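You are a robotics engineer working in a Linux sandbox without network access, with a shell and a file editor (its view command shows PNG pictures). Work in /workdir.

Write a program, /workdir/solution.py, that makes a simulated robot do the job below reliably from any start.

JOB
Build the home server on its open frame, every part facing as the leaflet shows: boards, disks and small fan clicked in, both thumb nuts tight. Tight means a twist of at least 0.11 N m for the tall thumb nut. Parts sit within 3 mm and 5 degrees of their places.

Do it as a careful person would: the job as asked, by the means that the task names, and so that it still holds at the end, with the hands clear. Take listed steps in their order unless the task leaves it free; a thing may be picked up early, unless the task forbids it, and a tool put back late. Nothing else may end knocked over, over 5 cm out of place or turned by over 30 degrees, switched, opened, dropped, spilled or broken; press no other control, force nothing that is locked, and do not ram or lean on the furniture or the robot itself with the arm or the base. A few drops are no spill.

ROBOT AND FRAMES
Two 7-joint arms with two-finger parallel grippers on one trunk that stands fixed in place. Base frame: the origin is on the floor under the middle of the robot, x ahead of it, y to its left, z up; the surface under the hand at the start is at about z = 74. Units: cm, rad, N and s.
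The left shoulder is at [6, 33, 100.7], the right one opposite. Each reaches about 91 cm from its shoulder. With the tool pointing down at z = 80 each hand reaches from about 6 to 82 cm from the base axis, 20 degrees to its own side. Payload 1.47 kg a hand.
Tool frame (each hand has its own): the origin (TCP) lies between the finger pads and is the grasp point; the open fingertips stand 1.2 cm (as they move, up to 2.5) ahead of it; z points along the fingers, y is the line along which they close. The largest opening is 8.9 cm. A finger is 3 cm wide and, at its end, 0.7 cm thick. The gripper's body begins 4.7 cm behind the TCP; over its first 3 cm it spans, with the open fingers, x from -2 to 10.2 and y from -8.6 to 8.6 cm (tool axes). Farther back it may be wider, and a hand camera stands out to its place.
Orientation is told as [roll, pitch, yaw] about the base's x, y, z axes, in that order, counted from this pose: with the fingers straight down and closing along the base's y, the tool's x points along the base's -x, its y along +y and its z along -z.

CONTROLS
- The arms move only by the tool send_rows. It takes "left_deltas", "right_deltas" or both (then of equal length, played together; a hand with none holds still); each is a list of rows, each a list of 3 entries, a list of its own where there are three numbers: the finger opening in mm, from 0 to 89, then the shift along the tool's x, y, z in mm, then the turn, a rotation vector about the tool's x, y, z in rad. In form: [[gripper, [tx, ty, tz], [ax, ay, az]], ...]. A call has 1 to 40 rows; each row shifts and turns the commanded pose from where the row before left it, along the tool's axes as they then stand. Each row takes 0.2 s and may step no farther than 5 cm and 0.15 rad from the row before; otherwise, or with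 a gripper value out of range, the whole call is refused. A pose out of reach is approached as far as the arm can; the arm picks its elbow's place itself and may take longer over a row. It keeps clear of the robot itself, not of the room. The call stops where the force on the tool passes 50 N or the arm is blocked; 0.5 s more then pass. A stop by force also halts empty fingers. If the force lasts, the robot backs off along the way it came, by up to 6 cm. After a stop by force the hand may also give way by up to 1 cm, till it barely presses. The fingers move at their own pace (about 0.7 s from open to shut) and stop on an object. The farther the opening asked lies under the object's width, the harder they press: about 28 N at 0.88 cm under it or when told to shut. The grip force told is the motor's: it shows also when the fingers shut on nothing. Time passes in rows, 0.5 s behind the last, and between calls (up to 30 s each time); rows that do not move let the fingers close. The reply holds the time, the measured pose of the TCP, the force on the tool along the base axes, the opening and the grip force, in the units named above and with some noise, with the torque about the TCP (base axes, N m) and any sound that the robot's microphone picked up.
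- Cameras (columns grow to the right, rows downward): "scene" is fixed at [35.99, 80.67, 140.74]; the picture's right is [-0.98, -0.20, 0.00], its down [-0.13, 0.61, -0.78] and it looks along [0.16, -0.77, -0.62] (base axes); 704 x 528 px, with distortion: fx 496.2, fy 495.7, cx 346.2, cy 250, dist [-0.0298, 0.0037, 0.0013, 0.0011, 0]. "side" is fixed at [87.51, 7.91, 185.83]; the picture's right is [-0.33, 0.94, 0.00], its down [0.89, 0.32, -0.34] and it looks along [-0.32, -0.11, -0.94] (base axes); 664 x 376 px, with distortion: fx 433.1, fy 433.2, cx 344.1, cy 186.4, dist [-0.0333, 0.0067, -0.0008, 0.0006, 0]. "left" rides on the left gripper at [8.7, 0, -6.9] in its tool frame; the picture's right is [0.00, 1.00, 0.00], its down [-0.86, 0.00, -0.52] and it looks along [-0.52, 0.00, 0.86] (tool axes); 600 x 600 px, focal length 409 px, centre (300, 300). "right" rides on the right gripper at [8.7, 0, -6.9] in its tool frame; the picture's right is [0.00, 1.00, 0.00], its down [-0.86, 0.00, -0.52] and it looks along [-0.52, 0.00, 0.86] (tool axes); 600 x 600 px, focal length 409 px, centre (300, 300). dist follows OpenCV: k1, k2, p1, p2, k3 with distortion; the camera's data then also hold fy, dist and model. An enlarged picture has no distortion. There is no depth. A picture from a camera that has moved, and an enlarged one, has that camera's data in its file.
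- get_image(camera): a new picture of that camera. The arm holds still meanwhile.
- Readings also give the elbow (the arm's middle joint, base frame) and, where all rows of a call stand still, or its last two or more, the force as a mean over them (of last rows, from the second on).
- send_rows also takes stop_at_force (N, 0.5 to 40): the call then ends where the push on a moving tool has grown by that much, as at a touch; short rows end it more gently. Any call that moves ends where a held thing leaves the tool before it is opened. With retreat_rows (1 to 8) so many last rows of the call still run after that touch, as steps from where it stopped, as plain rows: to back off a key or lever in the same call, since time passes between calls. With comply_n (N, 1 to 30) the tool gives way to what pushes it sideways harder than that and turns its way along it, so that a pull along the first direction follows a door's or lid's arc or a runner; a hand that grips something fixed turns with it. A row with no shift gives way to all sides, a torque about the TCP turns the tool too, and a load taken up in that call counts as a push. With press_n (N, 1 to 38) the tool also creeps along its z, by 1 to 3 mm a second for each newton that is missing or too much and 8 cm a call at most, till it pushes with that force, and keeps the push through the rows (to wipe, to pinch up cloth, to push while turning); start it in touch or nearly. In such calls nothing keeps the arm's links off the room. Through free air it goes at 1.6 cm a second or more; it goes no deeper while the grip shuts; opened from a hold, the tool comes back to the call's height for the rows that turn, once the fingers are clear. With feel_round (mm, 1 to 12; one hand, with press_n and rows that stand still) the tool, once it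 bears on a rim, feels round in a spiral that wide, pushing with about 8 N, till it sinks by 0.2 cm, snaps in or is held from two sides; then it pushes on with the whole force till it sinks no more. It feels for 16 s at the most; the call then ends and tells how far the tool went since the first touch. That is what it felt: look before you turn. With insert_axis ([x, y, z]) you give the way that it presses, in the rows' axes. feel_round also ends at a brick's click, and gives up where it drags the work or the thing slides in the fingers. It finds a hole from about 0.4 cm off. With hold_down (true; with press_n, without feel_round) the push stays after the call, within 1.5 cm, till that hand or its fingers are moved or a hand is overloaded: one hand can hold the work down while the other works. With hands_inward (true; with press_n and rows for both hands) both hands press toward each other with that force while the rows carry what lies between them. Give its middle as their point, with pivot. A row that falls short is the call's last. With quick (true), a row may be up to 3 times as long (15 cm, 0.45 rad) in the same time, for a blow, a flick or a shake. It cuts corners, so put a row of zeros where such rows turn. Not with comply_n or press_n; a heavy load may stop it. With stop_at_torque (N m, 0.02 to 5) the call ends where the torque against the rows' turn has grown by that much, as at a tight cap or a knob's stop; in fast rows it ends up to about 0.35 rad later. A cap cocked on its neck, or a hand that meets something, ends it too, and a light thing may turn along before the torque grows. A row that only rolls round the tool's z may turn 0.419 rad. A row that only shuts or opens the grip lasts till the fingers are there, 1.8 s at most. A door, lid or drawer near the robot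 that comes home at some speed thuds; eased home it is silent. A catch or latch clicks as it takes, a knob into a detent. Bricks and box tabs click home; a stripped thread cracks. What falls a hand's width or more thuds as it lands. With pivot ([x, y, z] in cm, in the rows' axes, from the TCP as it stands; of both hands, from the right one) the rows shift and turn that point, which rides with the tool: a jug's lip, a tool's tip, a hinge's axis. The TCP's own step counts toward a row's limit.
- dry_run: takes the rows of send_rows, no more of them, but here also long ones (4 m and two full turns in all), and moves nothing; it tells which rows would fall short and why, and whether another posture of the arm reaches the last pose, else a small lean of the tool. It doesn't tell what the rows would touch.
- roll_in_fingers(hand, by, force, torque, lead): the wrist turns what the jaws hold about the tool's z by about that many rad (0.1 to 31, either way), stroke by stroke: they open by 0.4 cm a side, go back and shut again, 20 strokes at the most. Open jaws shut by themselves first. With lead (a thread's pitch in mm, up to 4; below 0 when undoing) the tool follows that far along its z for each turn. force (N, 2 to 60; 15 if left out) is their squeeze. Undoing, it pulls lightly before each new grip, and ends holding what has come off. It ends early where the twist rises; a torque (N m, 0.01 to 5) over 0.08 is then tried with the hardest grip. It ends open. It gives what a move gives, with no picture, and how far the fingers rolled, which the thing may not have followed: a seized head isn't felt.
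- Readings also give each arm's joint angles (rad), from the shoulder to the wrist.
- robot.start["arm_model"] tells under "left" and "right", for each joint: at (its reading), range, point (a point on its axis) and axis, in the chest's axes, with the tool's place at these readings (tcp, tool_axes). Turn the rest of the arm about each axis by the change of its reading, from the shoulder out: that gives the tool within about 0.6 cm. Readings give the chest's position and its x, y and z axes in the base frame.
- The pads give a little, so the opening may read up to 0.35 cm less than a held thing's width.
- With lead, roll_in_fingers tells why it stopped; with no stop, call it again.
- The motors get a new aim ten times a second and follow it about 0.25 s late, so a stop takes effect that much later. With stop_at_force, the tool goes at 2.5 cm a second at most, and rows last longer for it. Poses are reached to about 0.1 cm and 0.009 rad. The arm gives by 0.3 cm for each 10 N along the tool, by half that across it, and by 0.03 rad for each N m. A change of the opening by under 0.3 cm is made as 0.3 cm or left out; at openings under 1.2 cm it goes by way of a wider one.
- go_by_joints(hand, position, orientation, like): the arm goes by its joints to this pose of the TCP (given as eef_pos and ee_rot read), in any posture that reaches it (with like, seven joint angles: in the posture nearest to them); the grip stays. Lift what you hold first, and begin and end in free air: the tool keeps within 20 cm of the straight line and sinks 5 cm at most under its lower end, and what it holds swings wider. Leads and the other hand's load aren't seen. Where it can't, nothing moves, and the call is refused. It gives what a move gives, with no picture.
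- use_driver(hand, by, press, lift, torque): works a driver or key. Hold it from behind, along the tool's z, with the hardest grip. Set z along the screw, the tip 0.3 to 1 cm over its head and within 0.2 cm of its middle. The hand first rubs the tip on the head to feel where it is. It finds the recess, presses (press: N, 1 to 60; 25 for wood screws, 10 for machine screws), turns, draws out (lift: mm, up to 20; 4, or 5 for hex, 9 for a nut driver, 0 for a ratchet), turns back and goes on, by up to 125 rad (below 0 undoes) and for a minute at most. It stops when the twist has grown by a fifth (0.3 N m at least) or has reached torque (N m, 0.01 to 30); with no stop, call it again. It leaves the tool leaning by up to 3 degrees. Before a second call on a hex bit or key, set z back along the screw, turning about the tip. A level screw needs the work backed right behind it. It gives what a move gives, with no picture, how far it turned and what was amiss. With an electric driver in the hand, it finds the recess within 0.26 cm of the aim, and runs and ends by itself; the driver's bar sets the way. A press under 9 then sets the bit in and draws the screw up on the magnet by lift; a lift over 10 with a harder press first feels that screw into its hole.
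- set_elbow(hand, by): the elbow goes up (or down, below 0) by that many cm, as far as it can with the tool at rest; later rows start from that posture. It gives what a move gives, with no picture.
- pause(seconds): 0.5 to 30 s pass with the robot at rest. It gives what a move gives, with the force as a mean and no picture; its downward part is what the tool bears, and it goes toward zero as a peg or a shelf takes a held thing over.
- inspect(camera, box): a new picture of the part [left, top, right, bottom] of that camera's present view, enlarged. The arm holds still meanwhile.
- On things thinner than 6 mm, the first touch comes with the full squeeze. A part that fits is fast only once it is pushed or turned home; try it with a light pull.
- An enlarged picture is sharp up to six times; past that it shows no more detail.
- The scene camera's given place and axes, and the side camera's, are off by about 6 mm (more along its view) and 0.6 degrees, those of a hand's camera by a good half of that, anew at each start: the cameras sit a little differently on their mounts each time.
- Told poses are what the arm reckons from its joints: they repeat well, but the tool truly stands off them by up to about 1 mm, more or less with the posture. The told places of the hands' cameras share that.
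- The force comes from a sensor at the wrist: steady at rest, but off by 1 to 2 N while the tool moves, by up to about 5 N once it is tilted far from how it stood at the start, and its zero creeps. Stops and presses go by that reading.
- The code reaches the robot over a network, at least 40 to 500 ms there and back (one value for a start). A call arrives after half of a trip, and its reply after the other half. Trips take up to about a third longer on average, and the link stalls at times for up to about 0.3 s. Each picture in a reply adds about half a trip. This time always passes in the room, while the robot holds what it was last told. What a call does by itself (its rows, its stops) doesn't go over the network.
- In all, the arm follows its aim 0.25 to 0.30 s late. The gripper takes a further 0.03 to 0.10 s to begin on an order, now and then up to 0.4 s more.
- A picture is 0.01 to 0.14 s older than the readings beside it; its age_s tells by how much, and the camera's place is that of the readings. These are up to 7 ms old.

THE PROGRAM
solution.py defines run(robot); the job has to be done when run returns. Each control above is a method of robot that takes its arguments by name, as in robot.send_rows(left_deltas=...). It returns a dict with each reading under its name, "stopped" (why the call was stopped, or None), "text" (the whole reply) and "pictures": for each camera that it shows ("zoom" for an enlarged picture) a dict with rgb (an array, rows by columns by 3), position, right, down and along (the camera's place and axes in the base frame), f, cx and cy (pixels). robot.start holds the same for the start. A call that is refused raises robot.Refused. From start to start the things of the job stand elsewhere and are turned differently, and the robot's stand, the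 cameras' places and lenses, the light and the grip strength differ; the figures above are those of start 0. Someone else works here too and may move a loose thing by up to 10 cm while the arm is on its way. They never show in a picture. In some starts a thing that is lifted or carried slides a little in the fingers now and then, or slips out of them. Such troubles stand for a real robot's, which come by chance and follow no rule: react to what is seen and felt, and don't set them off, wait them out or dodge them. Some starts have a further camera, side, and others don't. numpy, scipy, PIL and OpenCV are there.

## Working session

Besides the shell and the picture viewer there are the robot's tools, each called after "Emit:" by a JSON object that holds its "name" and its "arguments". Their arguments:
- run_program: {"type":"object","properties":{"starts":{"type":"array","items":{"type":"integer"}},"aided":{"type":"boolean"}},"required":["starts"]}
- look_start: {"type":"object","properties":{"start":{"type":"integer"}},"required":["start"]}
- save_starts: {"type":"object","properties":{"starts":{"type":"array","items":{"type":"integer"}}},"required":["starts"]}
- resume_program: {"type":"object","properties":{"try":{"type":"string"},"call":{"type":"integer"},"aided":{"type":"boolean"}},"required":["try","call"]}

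Start 0 reads:
time: 0.0
left_eef_pos: [45.13, 10.3, 101.59]
left_ee_rot: [0.0, 0.0, 0.0]
left_wrist_force: [0.0, 0.0, 0.0]
left_moment: [0.0, 0.0, 0.0]
left_gripper_width: 8.89
left_gripper_force: 0.0
left_joint angles: [0.478, -0.086, 0.047, 1.995, 0.003, 1.232, -2.62]
left_elbow: [8.29, 31.51, 130.29]
right_eef_pos: [47.05, -32.75, 101.16]
right_ee_rot: [-0.002, 0.0, -0.002]
right_wrist_force: [0.0, 0.0, 0.0]
right_moment: [0.0, 0.0, 0.0]
right_gripper_width: 8.89
right_gripper_force: 0.1
right_joint angles: [1.246, -0.508, -1.035, 2.126, -0.449, 1.319, -2.751]
right_elbow: [6.51, -45.7, 127.6]
chest position: [-0.01, -0.02, 100.68]
chest axes: [[1.0, -0.0002, 0.0], [0.0002, 1.0, 0.0], [0.0, 0.0, 1.0]]
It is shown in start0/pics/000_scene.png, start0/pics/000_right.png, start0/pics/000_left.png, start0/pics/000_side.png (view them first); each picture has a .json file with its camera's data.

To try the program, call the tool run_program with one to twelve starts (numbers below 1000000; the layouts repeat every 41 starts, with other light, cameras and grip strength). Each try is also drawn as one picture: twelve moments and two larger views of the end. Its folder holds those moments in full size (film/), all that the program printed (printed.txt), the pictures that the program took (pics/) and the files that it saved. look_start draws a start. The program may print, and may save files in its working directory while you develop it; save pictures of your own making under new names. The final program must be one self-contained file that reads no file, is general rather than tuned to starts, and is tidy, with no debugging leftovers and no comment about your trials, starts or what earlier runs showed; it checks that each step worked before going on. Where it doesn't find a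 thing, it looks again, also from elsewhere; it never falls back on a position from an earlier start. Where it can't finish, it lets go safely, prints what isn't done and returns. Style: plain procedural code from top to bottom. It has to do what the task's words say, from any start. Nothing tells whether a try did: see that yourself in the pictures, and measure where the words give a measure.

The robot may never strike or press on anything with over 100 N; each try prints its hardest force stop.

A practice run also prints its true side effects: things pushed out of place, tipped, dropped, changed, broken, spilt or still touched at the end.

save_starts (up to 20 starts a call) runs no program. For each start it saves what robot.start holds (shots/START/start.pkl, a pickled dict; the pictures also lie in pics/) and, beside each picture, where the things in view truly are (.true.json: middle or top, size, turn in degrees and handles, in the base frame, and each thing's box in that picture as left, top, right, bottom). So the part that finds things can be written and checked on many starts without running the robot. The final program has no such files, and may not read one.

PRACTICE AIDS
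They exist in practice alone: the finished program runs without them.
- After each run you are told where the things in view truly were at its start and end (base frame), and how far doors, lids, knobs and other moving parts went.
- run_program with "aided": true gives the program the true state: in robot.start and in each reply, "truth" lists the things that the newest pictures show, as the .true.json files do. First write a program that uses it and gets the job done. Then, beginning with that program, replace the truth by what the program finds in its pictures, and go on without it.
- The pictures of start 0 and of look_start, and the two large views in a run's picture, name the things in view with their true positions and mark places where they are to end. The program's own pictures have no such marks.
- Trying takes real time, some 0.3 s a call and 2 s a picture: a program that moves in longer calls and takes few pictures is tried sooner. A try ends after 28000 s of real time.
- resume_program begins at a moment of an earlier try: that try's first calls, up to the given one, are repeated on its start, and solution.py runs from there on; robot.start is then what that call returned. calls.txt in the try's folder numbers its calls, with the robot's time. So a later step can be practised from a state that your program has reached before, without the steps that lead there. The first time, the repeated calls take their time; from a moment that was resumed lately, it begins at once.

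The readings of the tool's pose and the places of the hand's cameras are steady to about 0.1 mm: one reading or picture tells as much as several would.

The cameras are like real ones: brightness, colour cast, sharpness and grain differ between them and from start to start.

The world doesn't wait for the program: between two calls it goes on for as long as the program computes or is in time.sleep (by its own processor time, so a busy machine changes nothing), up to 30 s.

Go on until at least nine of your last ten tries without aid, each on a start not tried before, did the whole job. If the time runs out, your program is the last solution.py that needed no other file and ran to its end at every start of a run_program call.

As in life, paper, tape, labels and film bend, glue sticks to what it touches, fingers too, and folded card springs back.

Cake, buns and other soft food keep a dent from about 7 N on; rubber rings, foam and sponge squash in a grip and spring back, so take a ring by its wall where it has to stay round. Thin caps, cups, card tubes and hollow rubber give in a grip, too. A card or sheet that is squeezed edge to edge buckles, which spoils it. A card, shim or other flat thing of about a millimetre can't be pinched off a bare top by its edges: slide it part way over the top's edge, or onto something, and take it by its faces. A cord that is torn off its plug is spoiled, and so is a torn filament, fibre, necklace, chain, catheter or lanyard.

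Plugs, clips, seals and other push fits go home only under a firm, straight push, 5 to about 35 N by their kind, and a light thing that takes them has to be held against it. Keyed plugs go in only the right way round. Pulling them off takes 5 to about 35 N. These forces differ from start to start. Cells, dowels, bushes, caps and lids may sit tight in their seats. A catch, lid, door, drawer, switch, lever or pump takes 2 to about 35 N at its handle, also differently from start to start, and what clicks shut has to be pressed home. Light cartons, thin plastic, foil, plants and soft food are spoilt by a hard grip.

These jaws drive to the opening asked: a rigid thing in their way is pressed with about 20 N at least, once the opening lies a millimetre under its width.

```bash
cd /workdir; ls -laR . | head -50; cat start0/pics/*.json; nproc; free -g; python3 -c "import numpy, scipy, cv2, PIL; print(numpy.__version__, scipy.__version__, cv2.__version__, PIL.__version__)"; python3 --version
```

```text
.:
total 16
drwxr-xr-x  4 agent agent 4096 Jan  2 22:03 .
drwxr-xr-x 22 root  root  4096 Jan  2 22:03 ..
drwxr-xr-x  2 agent agent 4096 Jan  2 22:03 pics
drwxr-xr-x  3 agent agent 4096 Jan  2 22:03 start0

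./pics:
total 8
drwxr-xr-x 2 agent agent 4096 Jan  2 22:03 .
drwxr-xr-x 4 agent agent 4096 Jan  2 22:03 ..

./start0:
total 12
drwxr-xr-x 3 agent agent 4096 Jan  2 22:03 .
drwxr-xr-x 4 agent agent 4096 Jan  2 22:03 ..
drwxr-xr-x 2 agent agent 4096 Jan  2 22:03 pics

./start0/pics:
total 1824
drwxr-xr-x 2 agent agent   4096 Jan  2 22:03 .
drwxr-xr-x 3 agent agent   4096 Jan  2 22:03 ..
-rw-r--r-- 1 agent agent    194 Jan  1  1970 000_left.json
-rw-r--r-- 1 agent agent 422211 Jan  1  1970 000_left.png
-rw-r--r-- 1 agent agent    195 Jan  1  1970 000_right.json
-rw-r--r-- 1 agent agent 476463 Jan  1  1970 000_right.png
-rw-r--r-- 1 agent agent    275 Jan  1  1970 000_scene.json
-rw-r--r-- 1 agent agent 535453 Jan  1  1970 000_scene.png
-rw-r--r-- 1 agent agent    272 Jan  1  1970 000_side.json
-rw-r--r-- 1 agent agent 401360 Jan  1  1970 000_side.png
{"position": [36.46, 10.3, 108.47], "right": [0.0007, 1.0, -0.0002], "down": [0.8561, -0.0006, 0.5169], "along": [0.5169, -0.0004, -0.8561], "f": 409.2, "cx": 300.0, "cy": 300.0, "age_s": 0.092}{"position": [38.43, -32.66, 108.05], "right": [0.0011, 1.0, -0.0016], "down": [0.8561, -0.0002, 0.5167], "along": [0.5167, -0.002, -0.8561], "f": 409.2, "cx": 300.0, "cy": 300.0, "age_s": 0.098}{"position": [35.99, 80.67, 140.74], "right": [-0.9789, -0.2045, 0.0], "down": [-0.1275, 0.6104, -0.7818], "along": [0.1599, -0.7653, -0.6236], "f": 496.2, "cx": 346.2, "cy": 250.0, "fy": 495.7, "dist": [-0.0298, 0.0037, 0.0013, 0.0011, 0], "model": "radial", "age_s": 0.088}{"position": [87.51, 7.91, 185.83], "right": [-0.3346, 0.9423, 0.0], "down": [0.8871, 0.315, -0.3374], "along": [-0.318, -0.1129, -0.9414], "f": 433.1, "cx": 344.1, "cy": 186.4, "fy": 433.2, "dist": [-0.0333, 0.0067, -0.0008, 0.0006, 0], "model": "radial", "age_s": 0.087}2
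               total        used        free      shared  buff/cache   available
Mem:               3           0           3           0           0           3
Swap:              0           0           0
2.3.5 1.16.1 4.12.0 12.3.0
Python 3.13.15
```

View /workdir/start0/pics/000_scene.png

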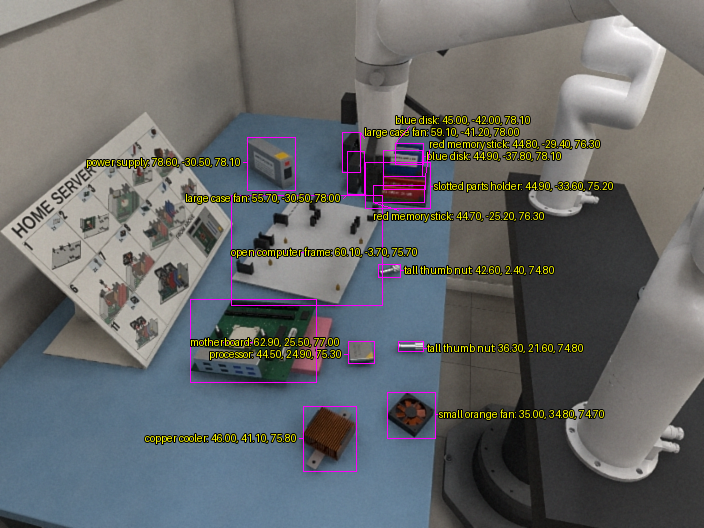

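View /workdir/start0/pics/000_right.png

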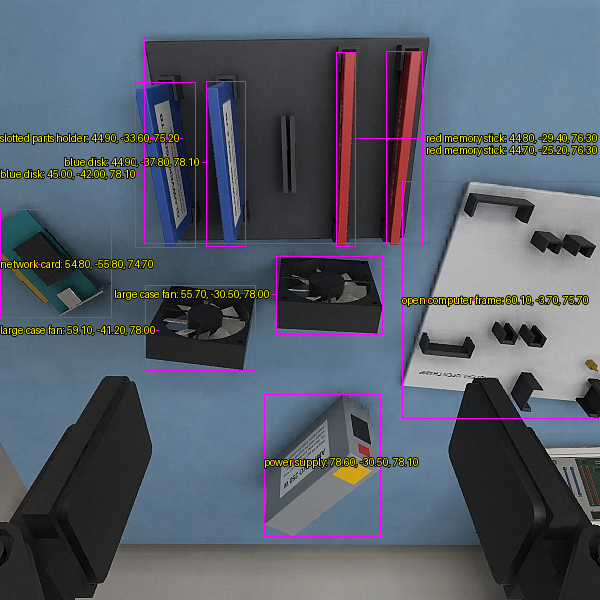

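View /workdir/start0/pics/000_left.png

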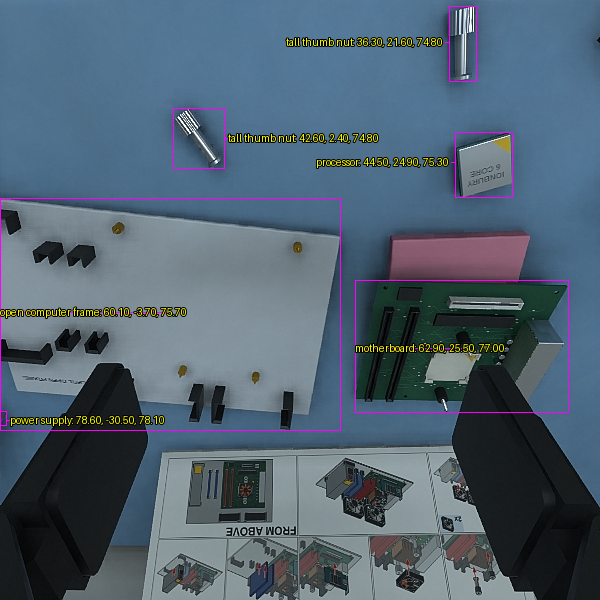

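View /workdir/start0/pics/000_side.png

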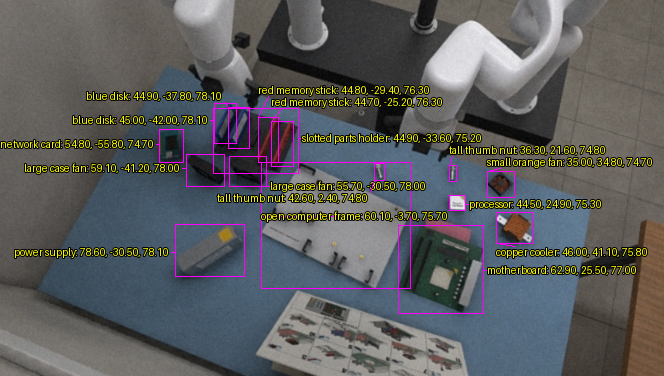

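Emit:
{"name": "save_starts", "arguments": {"starts": [0,1,2,3,4,5,6,7,8,9,10,11,12,13,14,15,16,17,18,19]}}

```text
shots/0: start.pkl, pics/000_scene.true.json, pics/000_right.true.json, pics/000_left.true.json, pics/000_side.true.json
shots/1: start.pkl, pics/000_scene.true.json, pics/000_right.true.json, pics/000_left.true.json, pics/000_side.true.json
shots/2: start.pkl, pics/000_scene.true.json, pics/000_right.true.json, pics/000_left.true.json, pics/000_side.true.json
shots/3: start.pkl, pics/000_scene.true.json, pics/000_right.true.json, pics/000_left.true.json, pics/000_side.true.json
shots/4: start.pkl, pics/000_scene.true.json, pics/000_right.true.json, pics/000_left.true.json, pics/000_side.true.json
shots/5: start.pkl, pics/000_scene.true.json, pics/000_right.true.json, pics/000_left.true.json, pics/000_side.true.json
shots/6: start.pkl, pics/000_scene.true.json, pics/000_right.true.json, pics/000_left.true.json, pics/000_side.true.json
shots/7: start.pkl, pics/000_scene.true.json, pics/000_right.true.json, pics/000_left.true.json, pics/000_side.true.json
shots/8: start.pkl, pics/000_scene.true.json, pics/000_right.true.json, pics/000_left.true.json, pics/000_side.true.json
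shots/9: start.pkl, pics/000_scene.true.json, pics/000_right.true.json, pics/000_left.true.json, pics/000_side.true.json
shots/10: start.pkl, pics/000_scene.true.json, pics/000_right.true.json, pics/000_left.true.json, pics/000_side.true.json
shots/11: start.pkl, pics/000_scene.true.json, pics/000_right.true.json, pics/000_left.true.json, pics/000_side.true.json
shots/12: start.pkl, pics/000_scene.true.json, pics/000_right.true.json, pics/000_left.true.json, pics/000_side.true.json
shots/13: start.pkl, pics/000_scene.true.json, pics/000_right.true.json, pics/000_left.true.json, pics/000_side.true.json
shots/14: start.pkl, pics/000_scene.true.json, pics/000_right.true.json, pics/000_left.true.json, pics/000_side.true.json
shots/15: start.pkl, pics/000_scene.true.json, pics/000_right.true.json, pics/000_left.true.json, pics/000_side.true.json
shots/16: start.pkl, pics/000_scene.true.json, pics/000_right.true.json, pics/000_left.true.json, pics/000_side.true.json
shots/17: start.pkl, pics/000_scene.true.json, pics/000_right.true.json, pics/000_left.true.json, pics/000_side.true.json
shots/18: start.pkl, pics/000_scene.true.json, pics/000_right.true.json, pics/000_left.true.json, pics/000_side.true.json
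shots/19: start.pkl, pics/000_scene.true.json, pics/000_right.true.json, pics/000_left.true.json, pics/000_side.true.json
```

Emit:
{"name": "look_start", "arguments": {"start": 1}}

```text
time: 0.0
left_eef_pos: [44.23, 35.6, 101.33]
left_ee_rot: [0.0, 0.0, 0.0]
left_wrist_force: [0.0, 0.0, 0.0]
left_moment: [0.0, 0.0, 0.0]
left_gripper_width: 8.88
left_gripper_force: 0.0
left_joint angles: [-1.122, -0.538, 0.869, 2.21, 0.415, 1.321, 2.704]
left_elbow: [4.41, 20.39, 127.58]
right_eef_pos: [45.96, -5.46, 101.39]
right_ee_rot: [-0.002, 0.0, 0.0]
right_wrist_force: [0.0, 0.0, 0.0]
right_moment: [0.0, 0.0, 0.0]
right_gripper_width: 8.88
right_gripper_force: 0.0
right_joint angles: [0.539, 0.028, 0.065, 1.873, -0.002, 1.243, -2.536]
right_elbow: [11.0, -29.6, 129.81]
chest position: [-0.01, 0.02, 100.7]
chest axes: [[1.0, -0.0002, 0.0], [0.0002, 1.0, 0.0], [0.0, 0.0, 1.0]]
pictures: runs/002_start1/pics/000_scene.png, runs/002_start1/pics/000_right.png, runs/002_start1/pics/000_left.png, runs/002_start1/pics/000_side.png
```

```bash
cd /workdir; ls -R shots/0; for f in shots/0/pics/*.true.json; do echo $f; cat $f; echo; done; python3 -c "
import pickle
d=pickle.load(open('shots/0/start.pkl','rb'))
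for k,v in d.items():
    if k=='pictures':
        for c,p in v.items(): print(c,{a:(b if a!='rgb' else b.shape) for a,b in p.items()})
    else: print(k,repr(v))
"
```

```text
shots/0:
pics
start.pkl

shots/0/pics:
000_left.json
000_left.png
000_left.true.json
000_right.json
000_right.png
000_right.true.json
000_scene.json
000_scene.png
000_scene.true.json
000_side.json
000_side.png
000_side.true.json
shots/0/pics/000_left.true.json
{"time_s": 0.0, "things": [{"name": "open computer frame", "centre": [60.1, -3.7, 75.7], "size": [33.0, 22.5, 3.4], "yaw": -96.0, "tilt": 0, "foot_top_z": [74.0, 77.4], "box": [0, 198, 340, 430]}, {"name": "processor", "centre": [44.5, 24.9, 75.3], "size": [4.0, 4.0, 0.7], "yaw": -73.0, "tilt": 0, "foot_top_z": [75.0, 75.7], "box": [455, 132, 512, 197]}, {"name": "copper cooler", "centre": [46.0, 41.1, 75.8], "size": [5.6, 10.2, 3.6], "yaw": -18.0, "tilt": 0, "foot_top_z": [74.0, 77.6]}, {"name": "large case fan", "centre": [59.1, -41.2, 78.0], "size": [8.0, 8.0, 2.5], "yaw": -99.0, "tilt": 90, "foot_top_z": [74.0, 82.0]}, {"name": "large case fan", "centre": [55.7, -30.5, 78.0], "size": [8.0, 8.0, 2.5], "yaw": -93.0, "tilt": 90, "foot_top_z": [74.0, 82.0]}, {"name": "power supply", "centre": [78.6, -30.5, 78.1], "size": [4.0, 15.0, 8.2], "yaw": -126.0, "tilt": 0, "foot_top_z": [74.0, 82.1], "box": [0, 411, 6, 425]}, {"name": "motherboard", "centre": [62.9, 25.5, 77.0], "size": [17.0, 17.0, 3.4], "yaw": -92.0, "tilt": 9, "foot_top_z": [74.0, 80.1], "box": [355, 280, 568, 412]}, {"name": "small orange fan", "centre": [35.0, 34.8, 74.7], "size": [5.0, 5.0, 1.4], "yaw": -29.0, "tilt": 0, "foot_top_z": [74.0, 75.4]}, {"name": "tall thumb nut", "centre": [36.3, 21.6, 74.8], "size": [1.7, 1.6, 4.2], "yaw": -79.0, "tilt": 89, "foot_top_z": [74.0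, 75.6], "box": [449, 6, 476, 81]}, {"name": "tall thumb nut", "centre": [42.6, 2.4, 74.8], "size": [1.7, 1.6, 4.2], "yaw": -57.0, "tilt": 89, "foot_top_z": [74.0, 75.6], "box": [173, 108, 224, 168]}, {"name": "red memory stick", "centre": [44.7, -25.2, 76.3], "size": [0.7, 13.3, 3.4], "yaw": -89.0, "tilt": 1, "foot_top_z": [74.6, 78.0]}, {"name": "blue disk", "centre": [44.9, -37.8, 78.1], "size": [0.7, 10.0, 7.0], "yaw": -89.0, "tilt": 0, "foot_top_z": [74.6, 81.6]}, {"name": "red memory stick", "centre": [44.8, -29.4, 76.3], "size": [0.7, 13.3, 3.4], "yaw": -89.0, "tilt": 1, "foot_top_z": [74.6, 78.0]}, {"name": "blue disk", "centre": [45.0, -42.0, 78.1], "size": [0.7, 10.0, 7.0], "yaw": -89.0, "tilt": 0, "foot_top_z": [74.6, 81.6]}, {"name": "network card", "centre": [54.8, -55.8, 74.7], "size": [9.2, 1.8, 6.6], "yaw": -150.0, "tilt": 90, "foot_top_z": [73.6, 75.8]}, {"name": "slotted parts holder", "centre": [44.9, -33.6, 75.2], "size": [20.0, 15.0, 2.4], "yaw": -89.0, "tilt": 0, "foot_top_z": [74.0, 76.4]}]}
shots/0/pics/000_right.true.json
{"time_s": 0.0, "things": [{"name": "open computer frame", "centre": [60.1, -3.7, 75.7], "size": [33.0, 22.5, 3.4], "yaw": -96.0, "tilt": 0, "foot_top_z": [74.0, 77.4], "box": [402, 181, 600, 418]}, {"name": "processor", "centre": [44.5, 24.9, 75.3], "size": [4.0, 4.0, 0.7], "yaw": -73.0, "tilt": 0, "foot_top_z": [75.0, 75.7]}, {"name": "copper cooler", "centre": [46.0, 41.1, 75.8], "size": [5.6, 10.2, 3.6], "yaw": -18.0, "tilt": 0, "foot_top_z": [74.0, 77.6]}, {"name": "large case fan", "centre": [59.1, -41.2, 78.0], "size": [8.0, 8.0, 2.5], "yaw": -99.0, "tilt": 90, "foot_top_z": [74.0, 82.0], "box": [145, 285, 255, 370]}, {"name": "large case fan", "centre": [55.7, -30.5, 78.0], "size": [8.0, 8.0, 2.5], "yaw": -93.0, "tilt":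 90, "foot_top_z": [74.0, 82.0], "box": [276, 256, 382, 334]}, {"name": "power supply", "centre": [78.6, -30.5, 78.1], "size": [4.0, 15.0, 8.2], "yaw": -126.0, "tilt": 0, "foot_top_z": [74.0, 82.1], "box": [264, 394, 380, 536]}, {"name": "motherboard", "centre": [62.9, 25.5, 77.0], "size": [17.0, 17.0, 3.4], "yaw": -92.0, "tilt": 9, "foot_top_z": [74.0, 80.1]}, {"name": "small orange fan", "centre": [35.0, 34.8, 74.7], "size": [5.0, 5.0, 1.4], "yaw": -29.0, "tilt": 0, "foot_top_z": [74.0, 75.4]}, {"name": "tall thumb nut", "centre": [36.3, 21.6, 74.8], "size": [1.7, 1.6, 4.2], "yaw": -79.0, "tilt": 89, "foot_top_z": [74.0, 75.6]}, {"name": "tall thumb nut", "centre": [42.6, 2.4, 74.8], "size": [1.7, 1.6, 4.2], "yaw": -57.0, "tilt": 89, "foot_top_z": [74.0, 75.6]}, {"name": "red memory stick", "centre": [44.7, -25.2, 76.3], "size": [0.7, 13.3, 3.4], "yaw": -89.0, "tilt": 1, "foot_top_z": [74.6, 78.0], "box": [386, 51, 422, 245]}, {"name": "blue disk", "centre": [44.9, -37.8, 78.1], "size": [0.7, 10.0, 7.0], "yaw": -89.0, "tilt": 0, "foot_top_z": [74.6, 81.6], "box": [206, 81, 245, 246]}, {"name": "red memory stick", "centre": [44.8, -29.4, 76.3], "size": [0.7, 13.3, 3.4], "yaw": -89.0, "tilt": 1, "foot_top_z": [74.6, 78.0], "box": [336, 52, 355, 246]}, {"name": "blue disk", "centre": [45.0, -42.0, 78.1], "size": [0.7, 10.0, 7.0], "yaw": -89.0, "tilt": 0, "foot_top_z": [74.6, 81.6], "box": [135, 82, 195, 247]}, {"name": "network card", "centre": [54.8, -55.8, 74.7], "size": [9.2, 1.8, 6.6], "yaw": -150.0, "tilt": 90, "foot_top_z": [73.6, 75.8], "box": [0, 209, 111, 317]}, {"name": "slotted parts holder", "centre": [44.9, -33.6, 75.2], "size": [20.0, 15.0, 2.4], "yaw": -89.0, "tilt": 0, "foot_top_z": [74.0, 76.4], "box": [144, 37, 429, 243]}]}
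shots/0/pics/000_scene.true.json
{"time_s": 0.0, "things": [{"name": "open computer frame", "centre": [60.1, -3.7, 75.7], "size": [33.0, 22.5, 3.4], "yaw": -96.0, "tilt": 0, "foot_top_z": [74.0, 77.4], "box": [231, 195, 382, 305]}, {"name": "processor", "centre": [44.5, 24.9, 75.3], "size": [4.0, 4.0, 0.7], "yaw": -73.0, "tilt": 0, "foot_top_z": [75.0, 75.7], "box": [348, 341, 374, 363]}, {"name": "copper cooler", "centre": [46.0, 41.1, 75.8], "size": [5.6, 10.2, 3.6], "yaw": -18.0, "tilt": 0, "foot_top_z": [74.0, 77.6], "box": [303, 406, 356, 471]}, {"name": "large case fan", "centre": [59.1, -41.2, 78.0], "size": [8.0, 8.0, 2.5], "yaw": -99.0, "tilt": 90, "foot_top_z": [74.0, 82.0], "box": [342, 132, 360, 172]}, {"name": "large case fan", "centre": [55.7, -30.5, 78.0], "size": [8.0, 8.0, 2.5], "yaw": -93.0, "tilt": 90, "foot_top_z": [74.0, 82.0], "box": [347, 151, 364, 194]}, {"name": "power supply", "centre": [78.6, -30.5, 78.1], "size": [4.0, 15.0, 8.2], "yaw": -126.0, "tilt": 0, "foot_top_z": [74.0, 82.1], "box": [247, 137, 295, 190]}, {"name": "motherboard", "centre": [62.9, 25.5, 77.0], "size": [17.0, 17.0, 3.4], "yaw": -92.0, "tilt": 9, "foot_top_z": [74.0, 80.1], "box": [190, 299, 316, 382]}, {"name": "small orange fan", "centre": [35.0, 34.8, 74.7], "size": [5.0, 5.0, 1.4], "yaw": -29.0, "tilt": 0, "foot_top_z": [74.0, 75.4], "box": [387, 392, 435, 438]}, {"name": "tall thumb nut", "centre": [36.3, 21.6, 74.8], "size": [1.7, 1.6, 4.2], "yaw": -79.0, "tilt": 89, "foot_top_z": [74.0, 75.6], "box": [398, 341, 423, 351]}, {"name": "tall thumb nut", "centre": [42.6, 2.4, 74.8], "size": [1.7, 1.6, 4.2], "yaw": -57.0, "tilt": 89, "foot_top_z": [74.0, 75.6], "box": [378, 264, 400, 277]}, {"name": "red memory stick", "centre": [44.7, -25.2, 76.3], "size": [0.7, 13.3, 3.4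], "yaw": -89.0, "tilt": 1, "foot_top_z": [74.6, 78.0], "box": [373, 185, 424, 202]}, {"name": "blue disk", "centre": [44.9, -37.8, 78.1], "size": [0.7, 10.0, 7.0], "yaw": -89.0, "tilt": 0, "foot_top_z": [74.6, 81.6], "box": [383, 150, 422, 176]}, {"name": "red memory stick", "centre": [44.8, -29.4, 76.3], "size": [0.7, 13.3, 3.4], "yaw": -89.0, "tilt": 1, "foot_top_z": [74.6, 78.0], "box": [383, 176, 425, 189]}, {"name": "blue disk", "centre": [45.0, -42.0, 78.1], "size": [0.7, 10.0, 7.0], "yaw": -89.0, "tilt": 0, "foot_top_z": [74.6, 81.6], "box": [395, 143, 423, 164]}, {"name": "network card", "centre": [54.8, -55.8, 74.7], "size": [9.2, 1.8, 6.6], "yaw": -150.0, "tilt": 90, "foot_top_z": [73.6, 75.8]}, {"name": "slotted parts holder", "centre": [44.9, -33.6, 75.2], "size": [20.0, 15.0, 2.4], "yaw": -89.0, "tilt": 0, "foot_top_z": [74.0, 76.4], "box": [365, 162, 430, 208]}]}
shots/0/pics/000_side.true.json
{"time_s": 0.0, "things": [{"name": "open computer frame", "centre": [60.1, -3.7, 75.7], "size": [33.0, 22.5, 3.4], "yaw": -96.0, "tilt": 0, "foot_top_z": [74.0, 77.4], "box": [261, 162, 410, 288]}, {"name": "processor", "centre": [44.5, 24.9, 75.3], "size": [4.0, 4.0, 0.7], "yaw": -73.0, "tilt": 0, "foot_top_z": [75.0, 75.7], "box": [449, 195, 465, 210]}, {"name": "copper cooler", "centre": [46.0, 41.1, 75.8], "size": [5.6, 10.2, 3.6], "yaw": -18.0, "tilt": 0, "foot_top_z": [74.0, 77.6], "box": [496, 212, 532, 243]}, {"name": "large case fan", "centre": [59.1, -41.2, 78.0], "size": [8.0, 8.0, 2.5], "yaw": -99.0, "tilt": 90, "foot_top_z": [74.0, 82.0], "box": [186, 154, 224, 186]}, {"name": "large case fan", "centre": [55.7, -30.5, 78.0], "size": [8.0, 8.0, 2.5], "yaw": -93.0, "tilt": 90, "foot_top_z": [74.0, 82.0], "box": [229, 156, 266, 186]}, {"name": "power supply",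 "centre": [78.6, -30.5, 78.1], "size": [4.0, 15.0, 8.2], "yaw": -126.0, "tilt": 0, "foot_top_z": [74.0, 82.1], "box": [175, 224, 244, 276]}, {"name": "motherboard", "centre": [62.9, 25.5, 77.0], "size": [17.0, 17.0, 3.4], "yaw": -92.0, "tilt": 9, "foot_top_z": [74.0, 80.1], "box": [398, 225, 483, 313]}, {"name": "small orange fan", "centre": [35.0, 34.8, 74.7], "size": [5.0, 5.0, 1.4], "yaw": -29.0, "tilt": 0, "foot_top_z": [74.0, 75.4], "box": [487, 171, 514, 197]}, {"name": "tall thumb nut", "centre": [36.3, 21.6, 74.8], "size": [1.7, 1.6, 4.2], "yaw": -79.0, "tilt": 89, "foot_top_z": [74.0, 75.6], "box": [449, 165, 456, 181]}, {"name": "tall thumb nut", "centre": [42.6, 2.4, 74.8], "size": [1.7, 1.6, 4.2], "yaw": -57.0, "tilt": 89, "foot_top_z": [74.0, 75.6], "box": [374, 163, 384, 180]}, {"name": "red memory stick", "centre": [44.7, -25.2, 76.3], "size": [0.7, 13.3, 3.4], "yaw": -89.0, "tilt": 1, "foot_top_z": [74.6, 78.0], "box": [271, 121, 293, 166]}, {"name": "blue disk", "centre": [44.9, -37.8, 78.1], "size": [0.7, 10.0, 7.0], "yaw": -89.0, "tilt": 0, "foot_top_z": [74.6, 81.6], "box": [228, 107, 249, 148]}, {"name": "red memory stick", "centre": [44.8, -29.4, 76.3], "size": [0.7, 13.3, 3.4], "yaw": -89.0, "tilt": 1, "foot_top_z": [74.6, 78.0], "box": [258, 117, 278, 162]}, {"name": "blue disk", "centre": [45.0, -42.0, 78.1], "size": [0.7, 10.0, 7.0], "yaw": -89.0, "tilt": 0, "foot_top_z": [74.6, 81.6], "box": [214, 103, 236, 143]}, {"name": "network card", "centre": [54.8, -55.8, 74.7], "size": [9.2, 1.8, 6.6], "yaw": -150.0, "tilt": 90, "foot_top_z": [73.6, 75.8], "box": [159, 129, 183, 162]}, {"name": "slotted parts holder", "centre": [44.9, -33.6, 75.2], "size": [20.0, 15.0, 2.4], "yaw": -89.0, "tilt": 0, "foot_top_z": [74.0, 76.4], "box": [213, 108, 298, 173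]}]}
stopped None
text 'time: 0.0\nleft_eef_pos: [45.13, 10.3, 101.59]\nleft_ee_rot: [0.0, 0.0, 0.0]\nleft_wrist_force: [0.0, 0.0, 0.0]\nleft_moment: [0.0, 0.0, 0.0]\nleft_gripper_width: 8.89\nleft_gripper_force: 0.0\nleft_joint angles: [0.478, -0.086, 0.047, 1.995, 0.003, 1.232, -2.62]\nleft_elbow: [8.29, 31.51, 130.29]\nright_eef_pos: [47.05, -32.75, 101.16]\nright_ee_rot: [-0.002, 0.0, -0.002]\nright_wrist_force: [0.0, 0.0, 0.0]\nright_moment: [0.0, 0.0, 0.0]\nright_gripper_width: 8.89\nright_gripper_force: 0.1\nright_joint angles: [1.246, -0.508, -1.035, 2.126, -0.449, 1.319, -2.751]\nright_elbow: [6.51, -45.7, 127.6]\nchest position: [-0.01, -0.02, 100.68]\nchest axes: [[1.0, -0.0002, 0.0], [0.0002, 1.0, 0.0], [0.0, 0.0, 1.0]]'
time 0.0
left_eef_pos [45.13, 10.3, 101.59]
left_ee_rot [0.0, 0.0, 0.0]
left_wrist_force [0.0, 0.0, 0.0]
left_moment [0.0, 0.0, 0.0]
left_gripper_width 8.89
left_gripper_force 0.0
left_joint angles [0.478, -0.086, 0.047, 1.995, 0.003, 1.232, -2.62]
left_elbow [8.29, 31.51, 130.29]
right_eef_pos [47.05, -32.75, 101.16]
right_ee_rot [-0.002, 0.0, -0.002]
right_wrist_force [0.0, 0.0, 0.0]
right_moment [0.0, 0.0, 0.0]
right_gripper_width 8.89
right_gripper_force 0.1
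right_joint angles [1.246, -0.508, -1.035, 2.126, -0.449, 1.319, -2.751]
right_elbow [6.51, -45.7, 127.6]
chest position [-0.01, -0.02, 100.68]
chest axes [[1.0, -0.0002, 0.0], [0.0002, 1.0, 0.0], [0.0, 0.0, 1.0]]
scene {'position': array([ 35.99,  80.67, 140.74]), 'right': array([-0.9789, -0.2045,  0.    ]), 'down': array([-0.1275,  0.6104, -0.7818]), 'along': array([ 0.1599, -0.7653, -0.6236]), 'f': 496.2, 'cx': 346.2, 'cy': 250.0, 'fy': 495.7, 'dist': array([-0.0298,  0.0037,  0.0013,  0.0011,  0.    ]), 'model': 'radial', 'age_s': 0.088, 'rgb': (528, 704, 3)}
right {'position': array([ 38.43, -32.66, 108.05]), 'right': array([ 0.0011,  1.    , -0.0016]), 'down': array([ 8.561e-01, -2.000e-04,  5.167e-01]), 'along': array([ 0.5167, -0.002 , -0.8561]), 'f': 409.2, 'cx': 300.0, 'cy': 300.0, 'age_s': 0.098, 'rgb': (600, 600, 3)}
left {'position': array([ 36.46,  10.3 , 108.47]), 'right': array([ 7.e-04,  1.e+00, -2.e-04]), 'down': array([ 8.561e-01, -6.000e-04,  5.169e-01]), 'along': array([ 5.169e-01, -4.000e-04, -8.561e-01]), 'f': 409.2, 'cx': 300.0, 'cy': 300.0, 'age_s': 0.092, 'rgb': (600, 600, 3)}
side {'position': array([ 87.51,   7.91, 185.83]), 'right': array([-0.3346,  0.9423,  0.    ]), 'down': array([ 0.8871,  0.315 , -0.3374]), 'along': array([-0.318 , -0.1129, -0.9414]), 'f': 433.1, 'cx': 344.1, 'cy': 186.4, 'fy': 433.2, 'dist': array([-0.0333,  0.0067, -0.0008,  0.0006,  0.    ]), 'model': 'radial', 'age_s': 0.087, 'rgb': (376, 664, 3)}
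arm_model {'left': {'at': [0.47735, -0.085, 0.04643, 1.99456, 0.00401, 1.23185, -2.61939], 'range': [[-3.05433, 3.05433], [-2.02458, 2.05949], [-3.05433, 3.05433], [-0.05236, 3.15905], [-3.05433, 3.05433], [-1.65806, 3.10669], [-3.05433, 3.05433]], 'point': [[6.0, 33.0, 0.0], [6.0, 33.0, 0.0], [3.79, 34.14, 29.19], [8.32, 31.53, 29.64], [38.53, 14.1, 25.57], [38.53, 14.1, 25.57], [45.12, 10.31, 15.87]], 'axis': [[0.0, 0.0, -1.0], [0.4595, 0.8882, 0.0], [0.0754, -0.039, -0.9964], [0.5, 0.866, 0.0039], [-0.8175, 0.4705, 0.3323], [0.4988, 0.8667, 0.0001], [-0.0001, 0.0, 1.0]], 'slides': [False, False, False, False, False, False, False], 'tcp': [45.12, 10.31, 0.89], 'tool_axes': [[-1.0, 0.0001, -0.0001], [0.0001, 1.0, 0.0], [0.0001, 0.0, -1.0]]}, 'right': {'at': [1.24547, -0.50841, -1.03568, 2.12529, -0.44855, 1.31999, -2.75064], 'range': [[-3.05433, 3.05433], [-2.02458, 2.05949], [-3.05433, 3.05433], [-0.05236, 3.15905], [-3.05433, 3.05433], [-1.65806, 3.10669], [-3.05433, 3.05433]], 'point': [[6.0, -33.0, 0.0], [6.0, -33.0, 0.0], [1.44, -46.52, 25.59], [6.47, -45.74, 26.9], [40.03, -35.58, 25.14], [40.03, -35.58, 25.14], [47.06, -32.7, 15.44]], 'axis': [[0.0, 0.0, 1.0], [-0.9475, 0.3196, 0.0], [-0.1556, -0.4613, 0.8735], [-0.2431, 0.875, 0.4187], [0.8959, 0.368, -0.2488], [-0.3803, 0.9249, -0.0014], [0.0, -0.0016, -1.0]], 'slides': [False, False, False, False, False, False, False], 'tcp': [47.06, -32.73, 0.46], 'tool_axes': [[-1.0, 0.0008, 0.0], [0.0008, 1.0, -0.0016], [0.0, -0.0016, -1.0]]}}
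```

View /workdir/runs/002_start1/pics/000_scene.png

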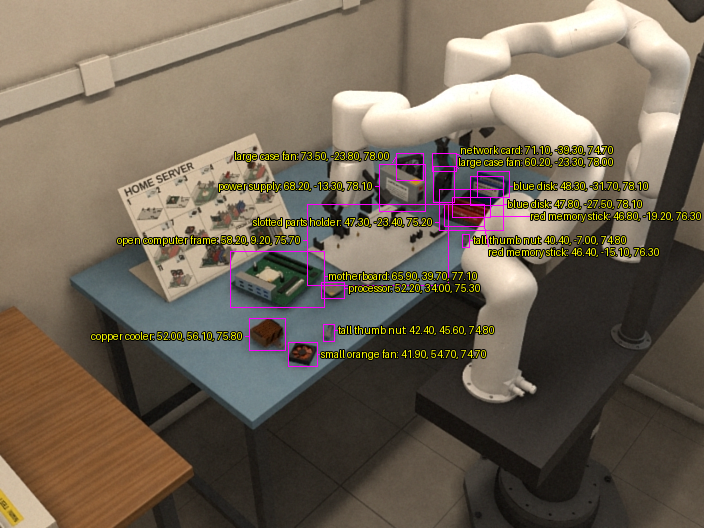

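Emit:
{"name": "save_starts", "arguments": {"starts": [20,21,22,23,24,25,26,27,28,29]}}

```text
shots/20: start.pkl, pics/000_scene.true.json, pics/000_right.true.json, pics/000_left.true.json, pics/000_side.true.json
shots/21: start.pkl, pics/000_scene.true.json, pics/000_right.true.json, pics/000_left.true.json, pics/000_side.true.json
shots/22: start.pkl, pics/000_scene.true.json, pics/000_right.true.json, pics/000_left.true.json, pics/000_side.true.json
shots/23: start.pkl, pics/000_scene.true.json, pics/000_right.true.json, pics/000_left.true.json, pics/000_side.true.json
shots/24: start.pkl, pics/000_scene.true.json, pics/000_right.true.json, pics/000_left.true.json, pics/000_side.true.json
shots/25: start.pkl, pics/000_scene.true.json, pics/000_right.true.json, pics/000_left.true.json, pics/000_side.true.json
shots/26: start.pkl, pics/000_scene.true.json, pics/000_right.true.json, pics/000_left.true.json, pics/000_side.true.json
shots/27: start.pkl, pics/000_scene.true.json, pics/000_right.true.json, pics/000_left.true.json, pics/000_side.true.json
shots/28: start.pkl, pics/000_scene.true.json, pics/000_right.true.json, pics/000_left.true.json, pics/000_side.true.json
shots/29: start.pkl, pics/000_scene.true.json, pics/000_right.true.json, pics/000_left.true.json, pics/000_side.true.json
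```

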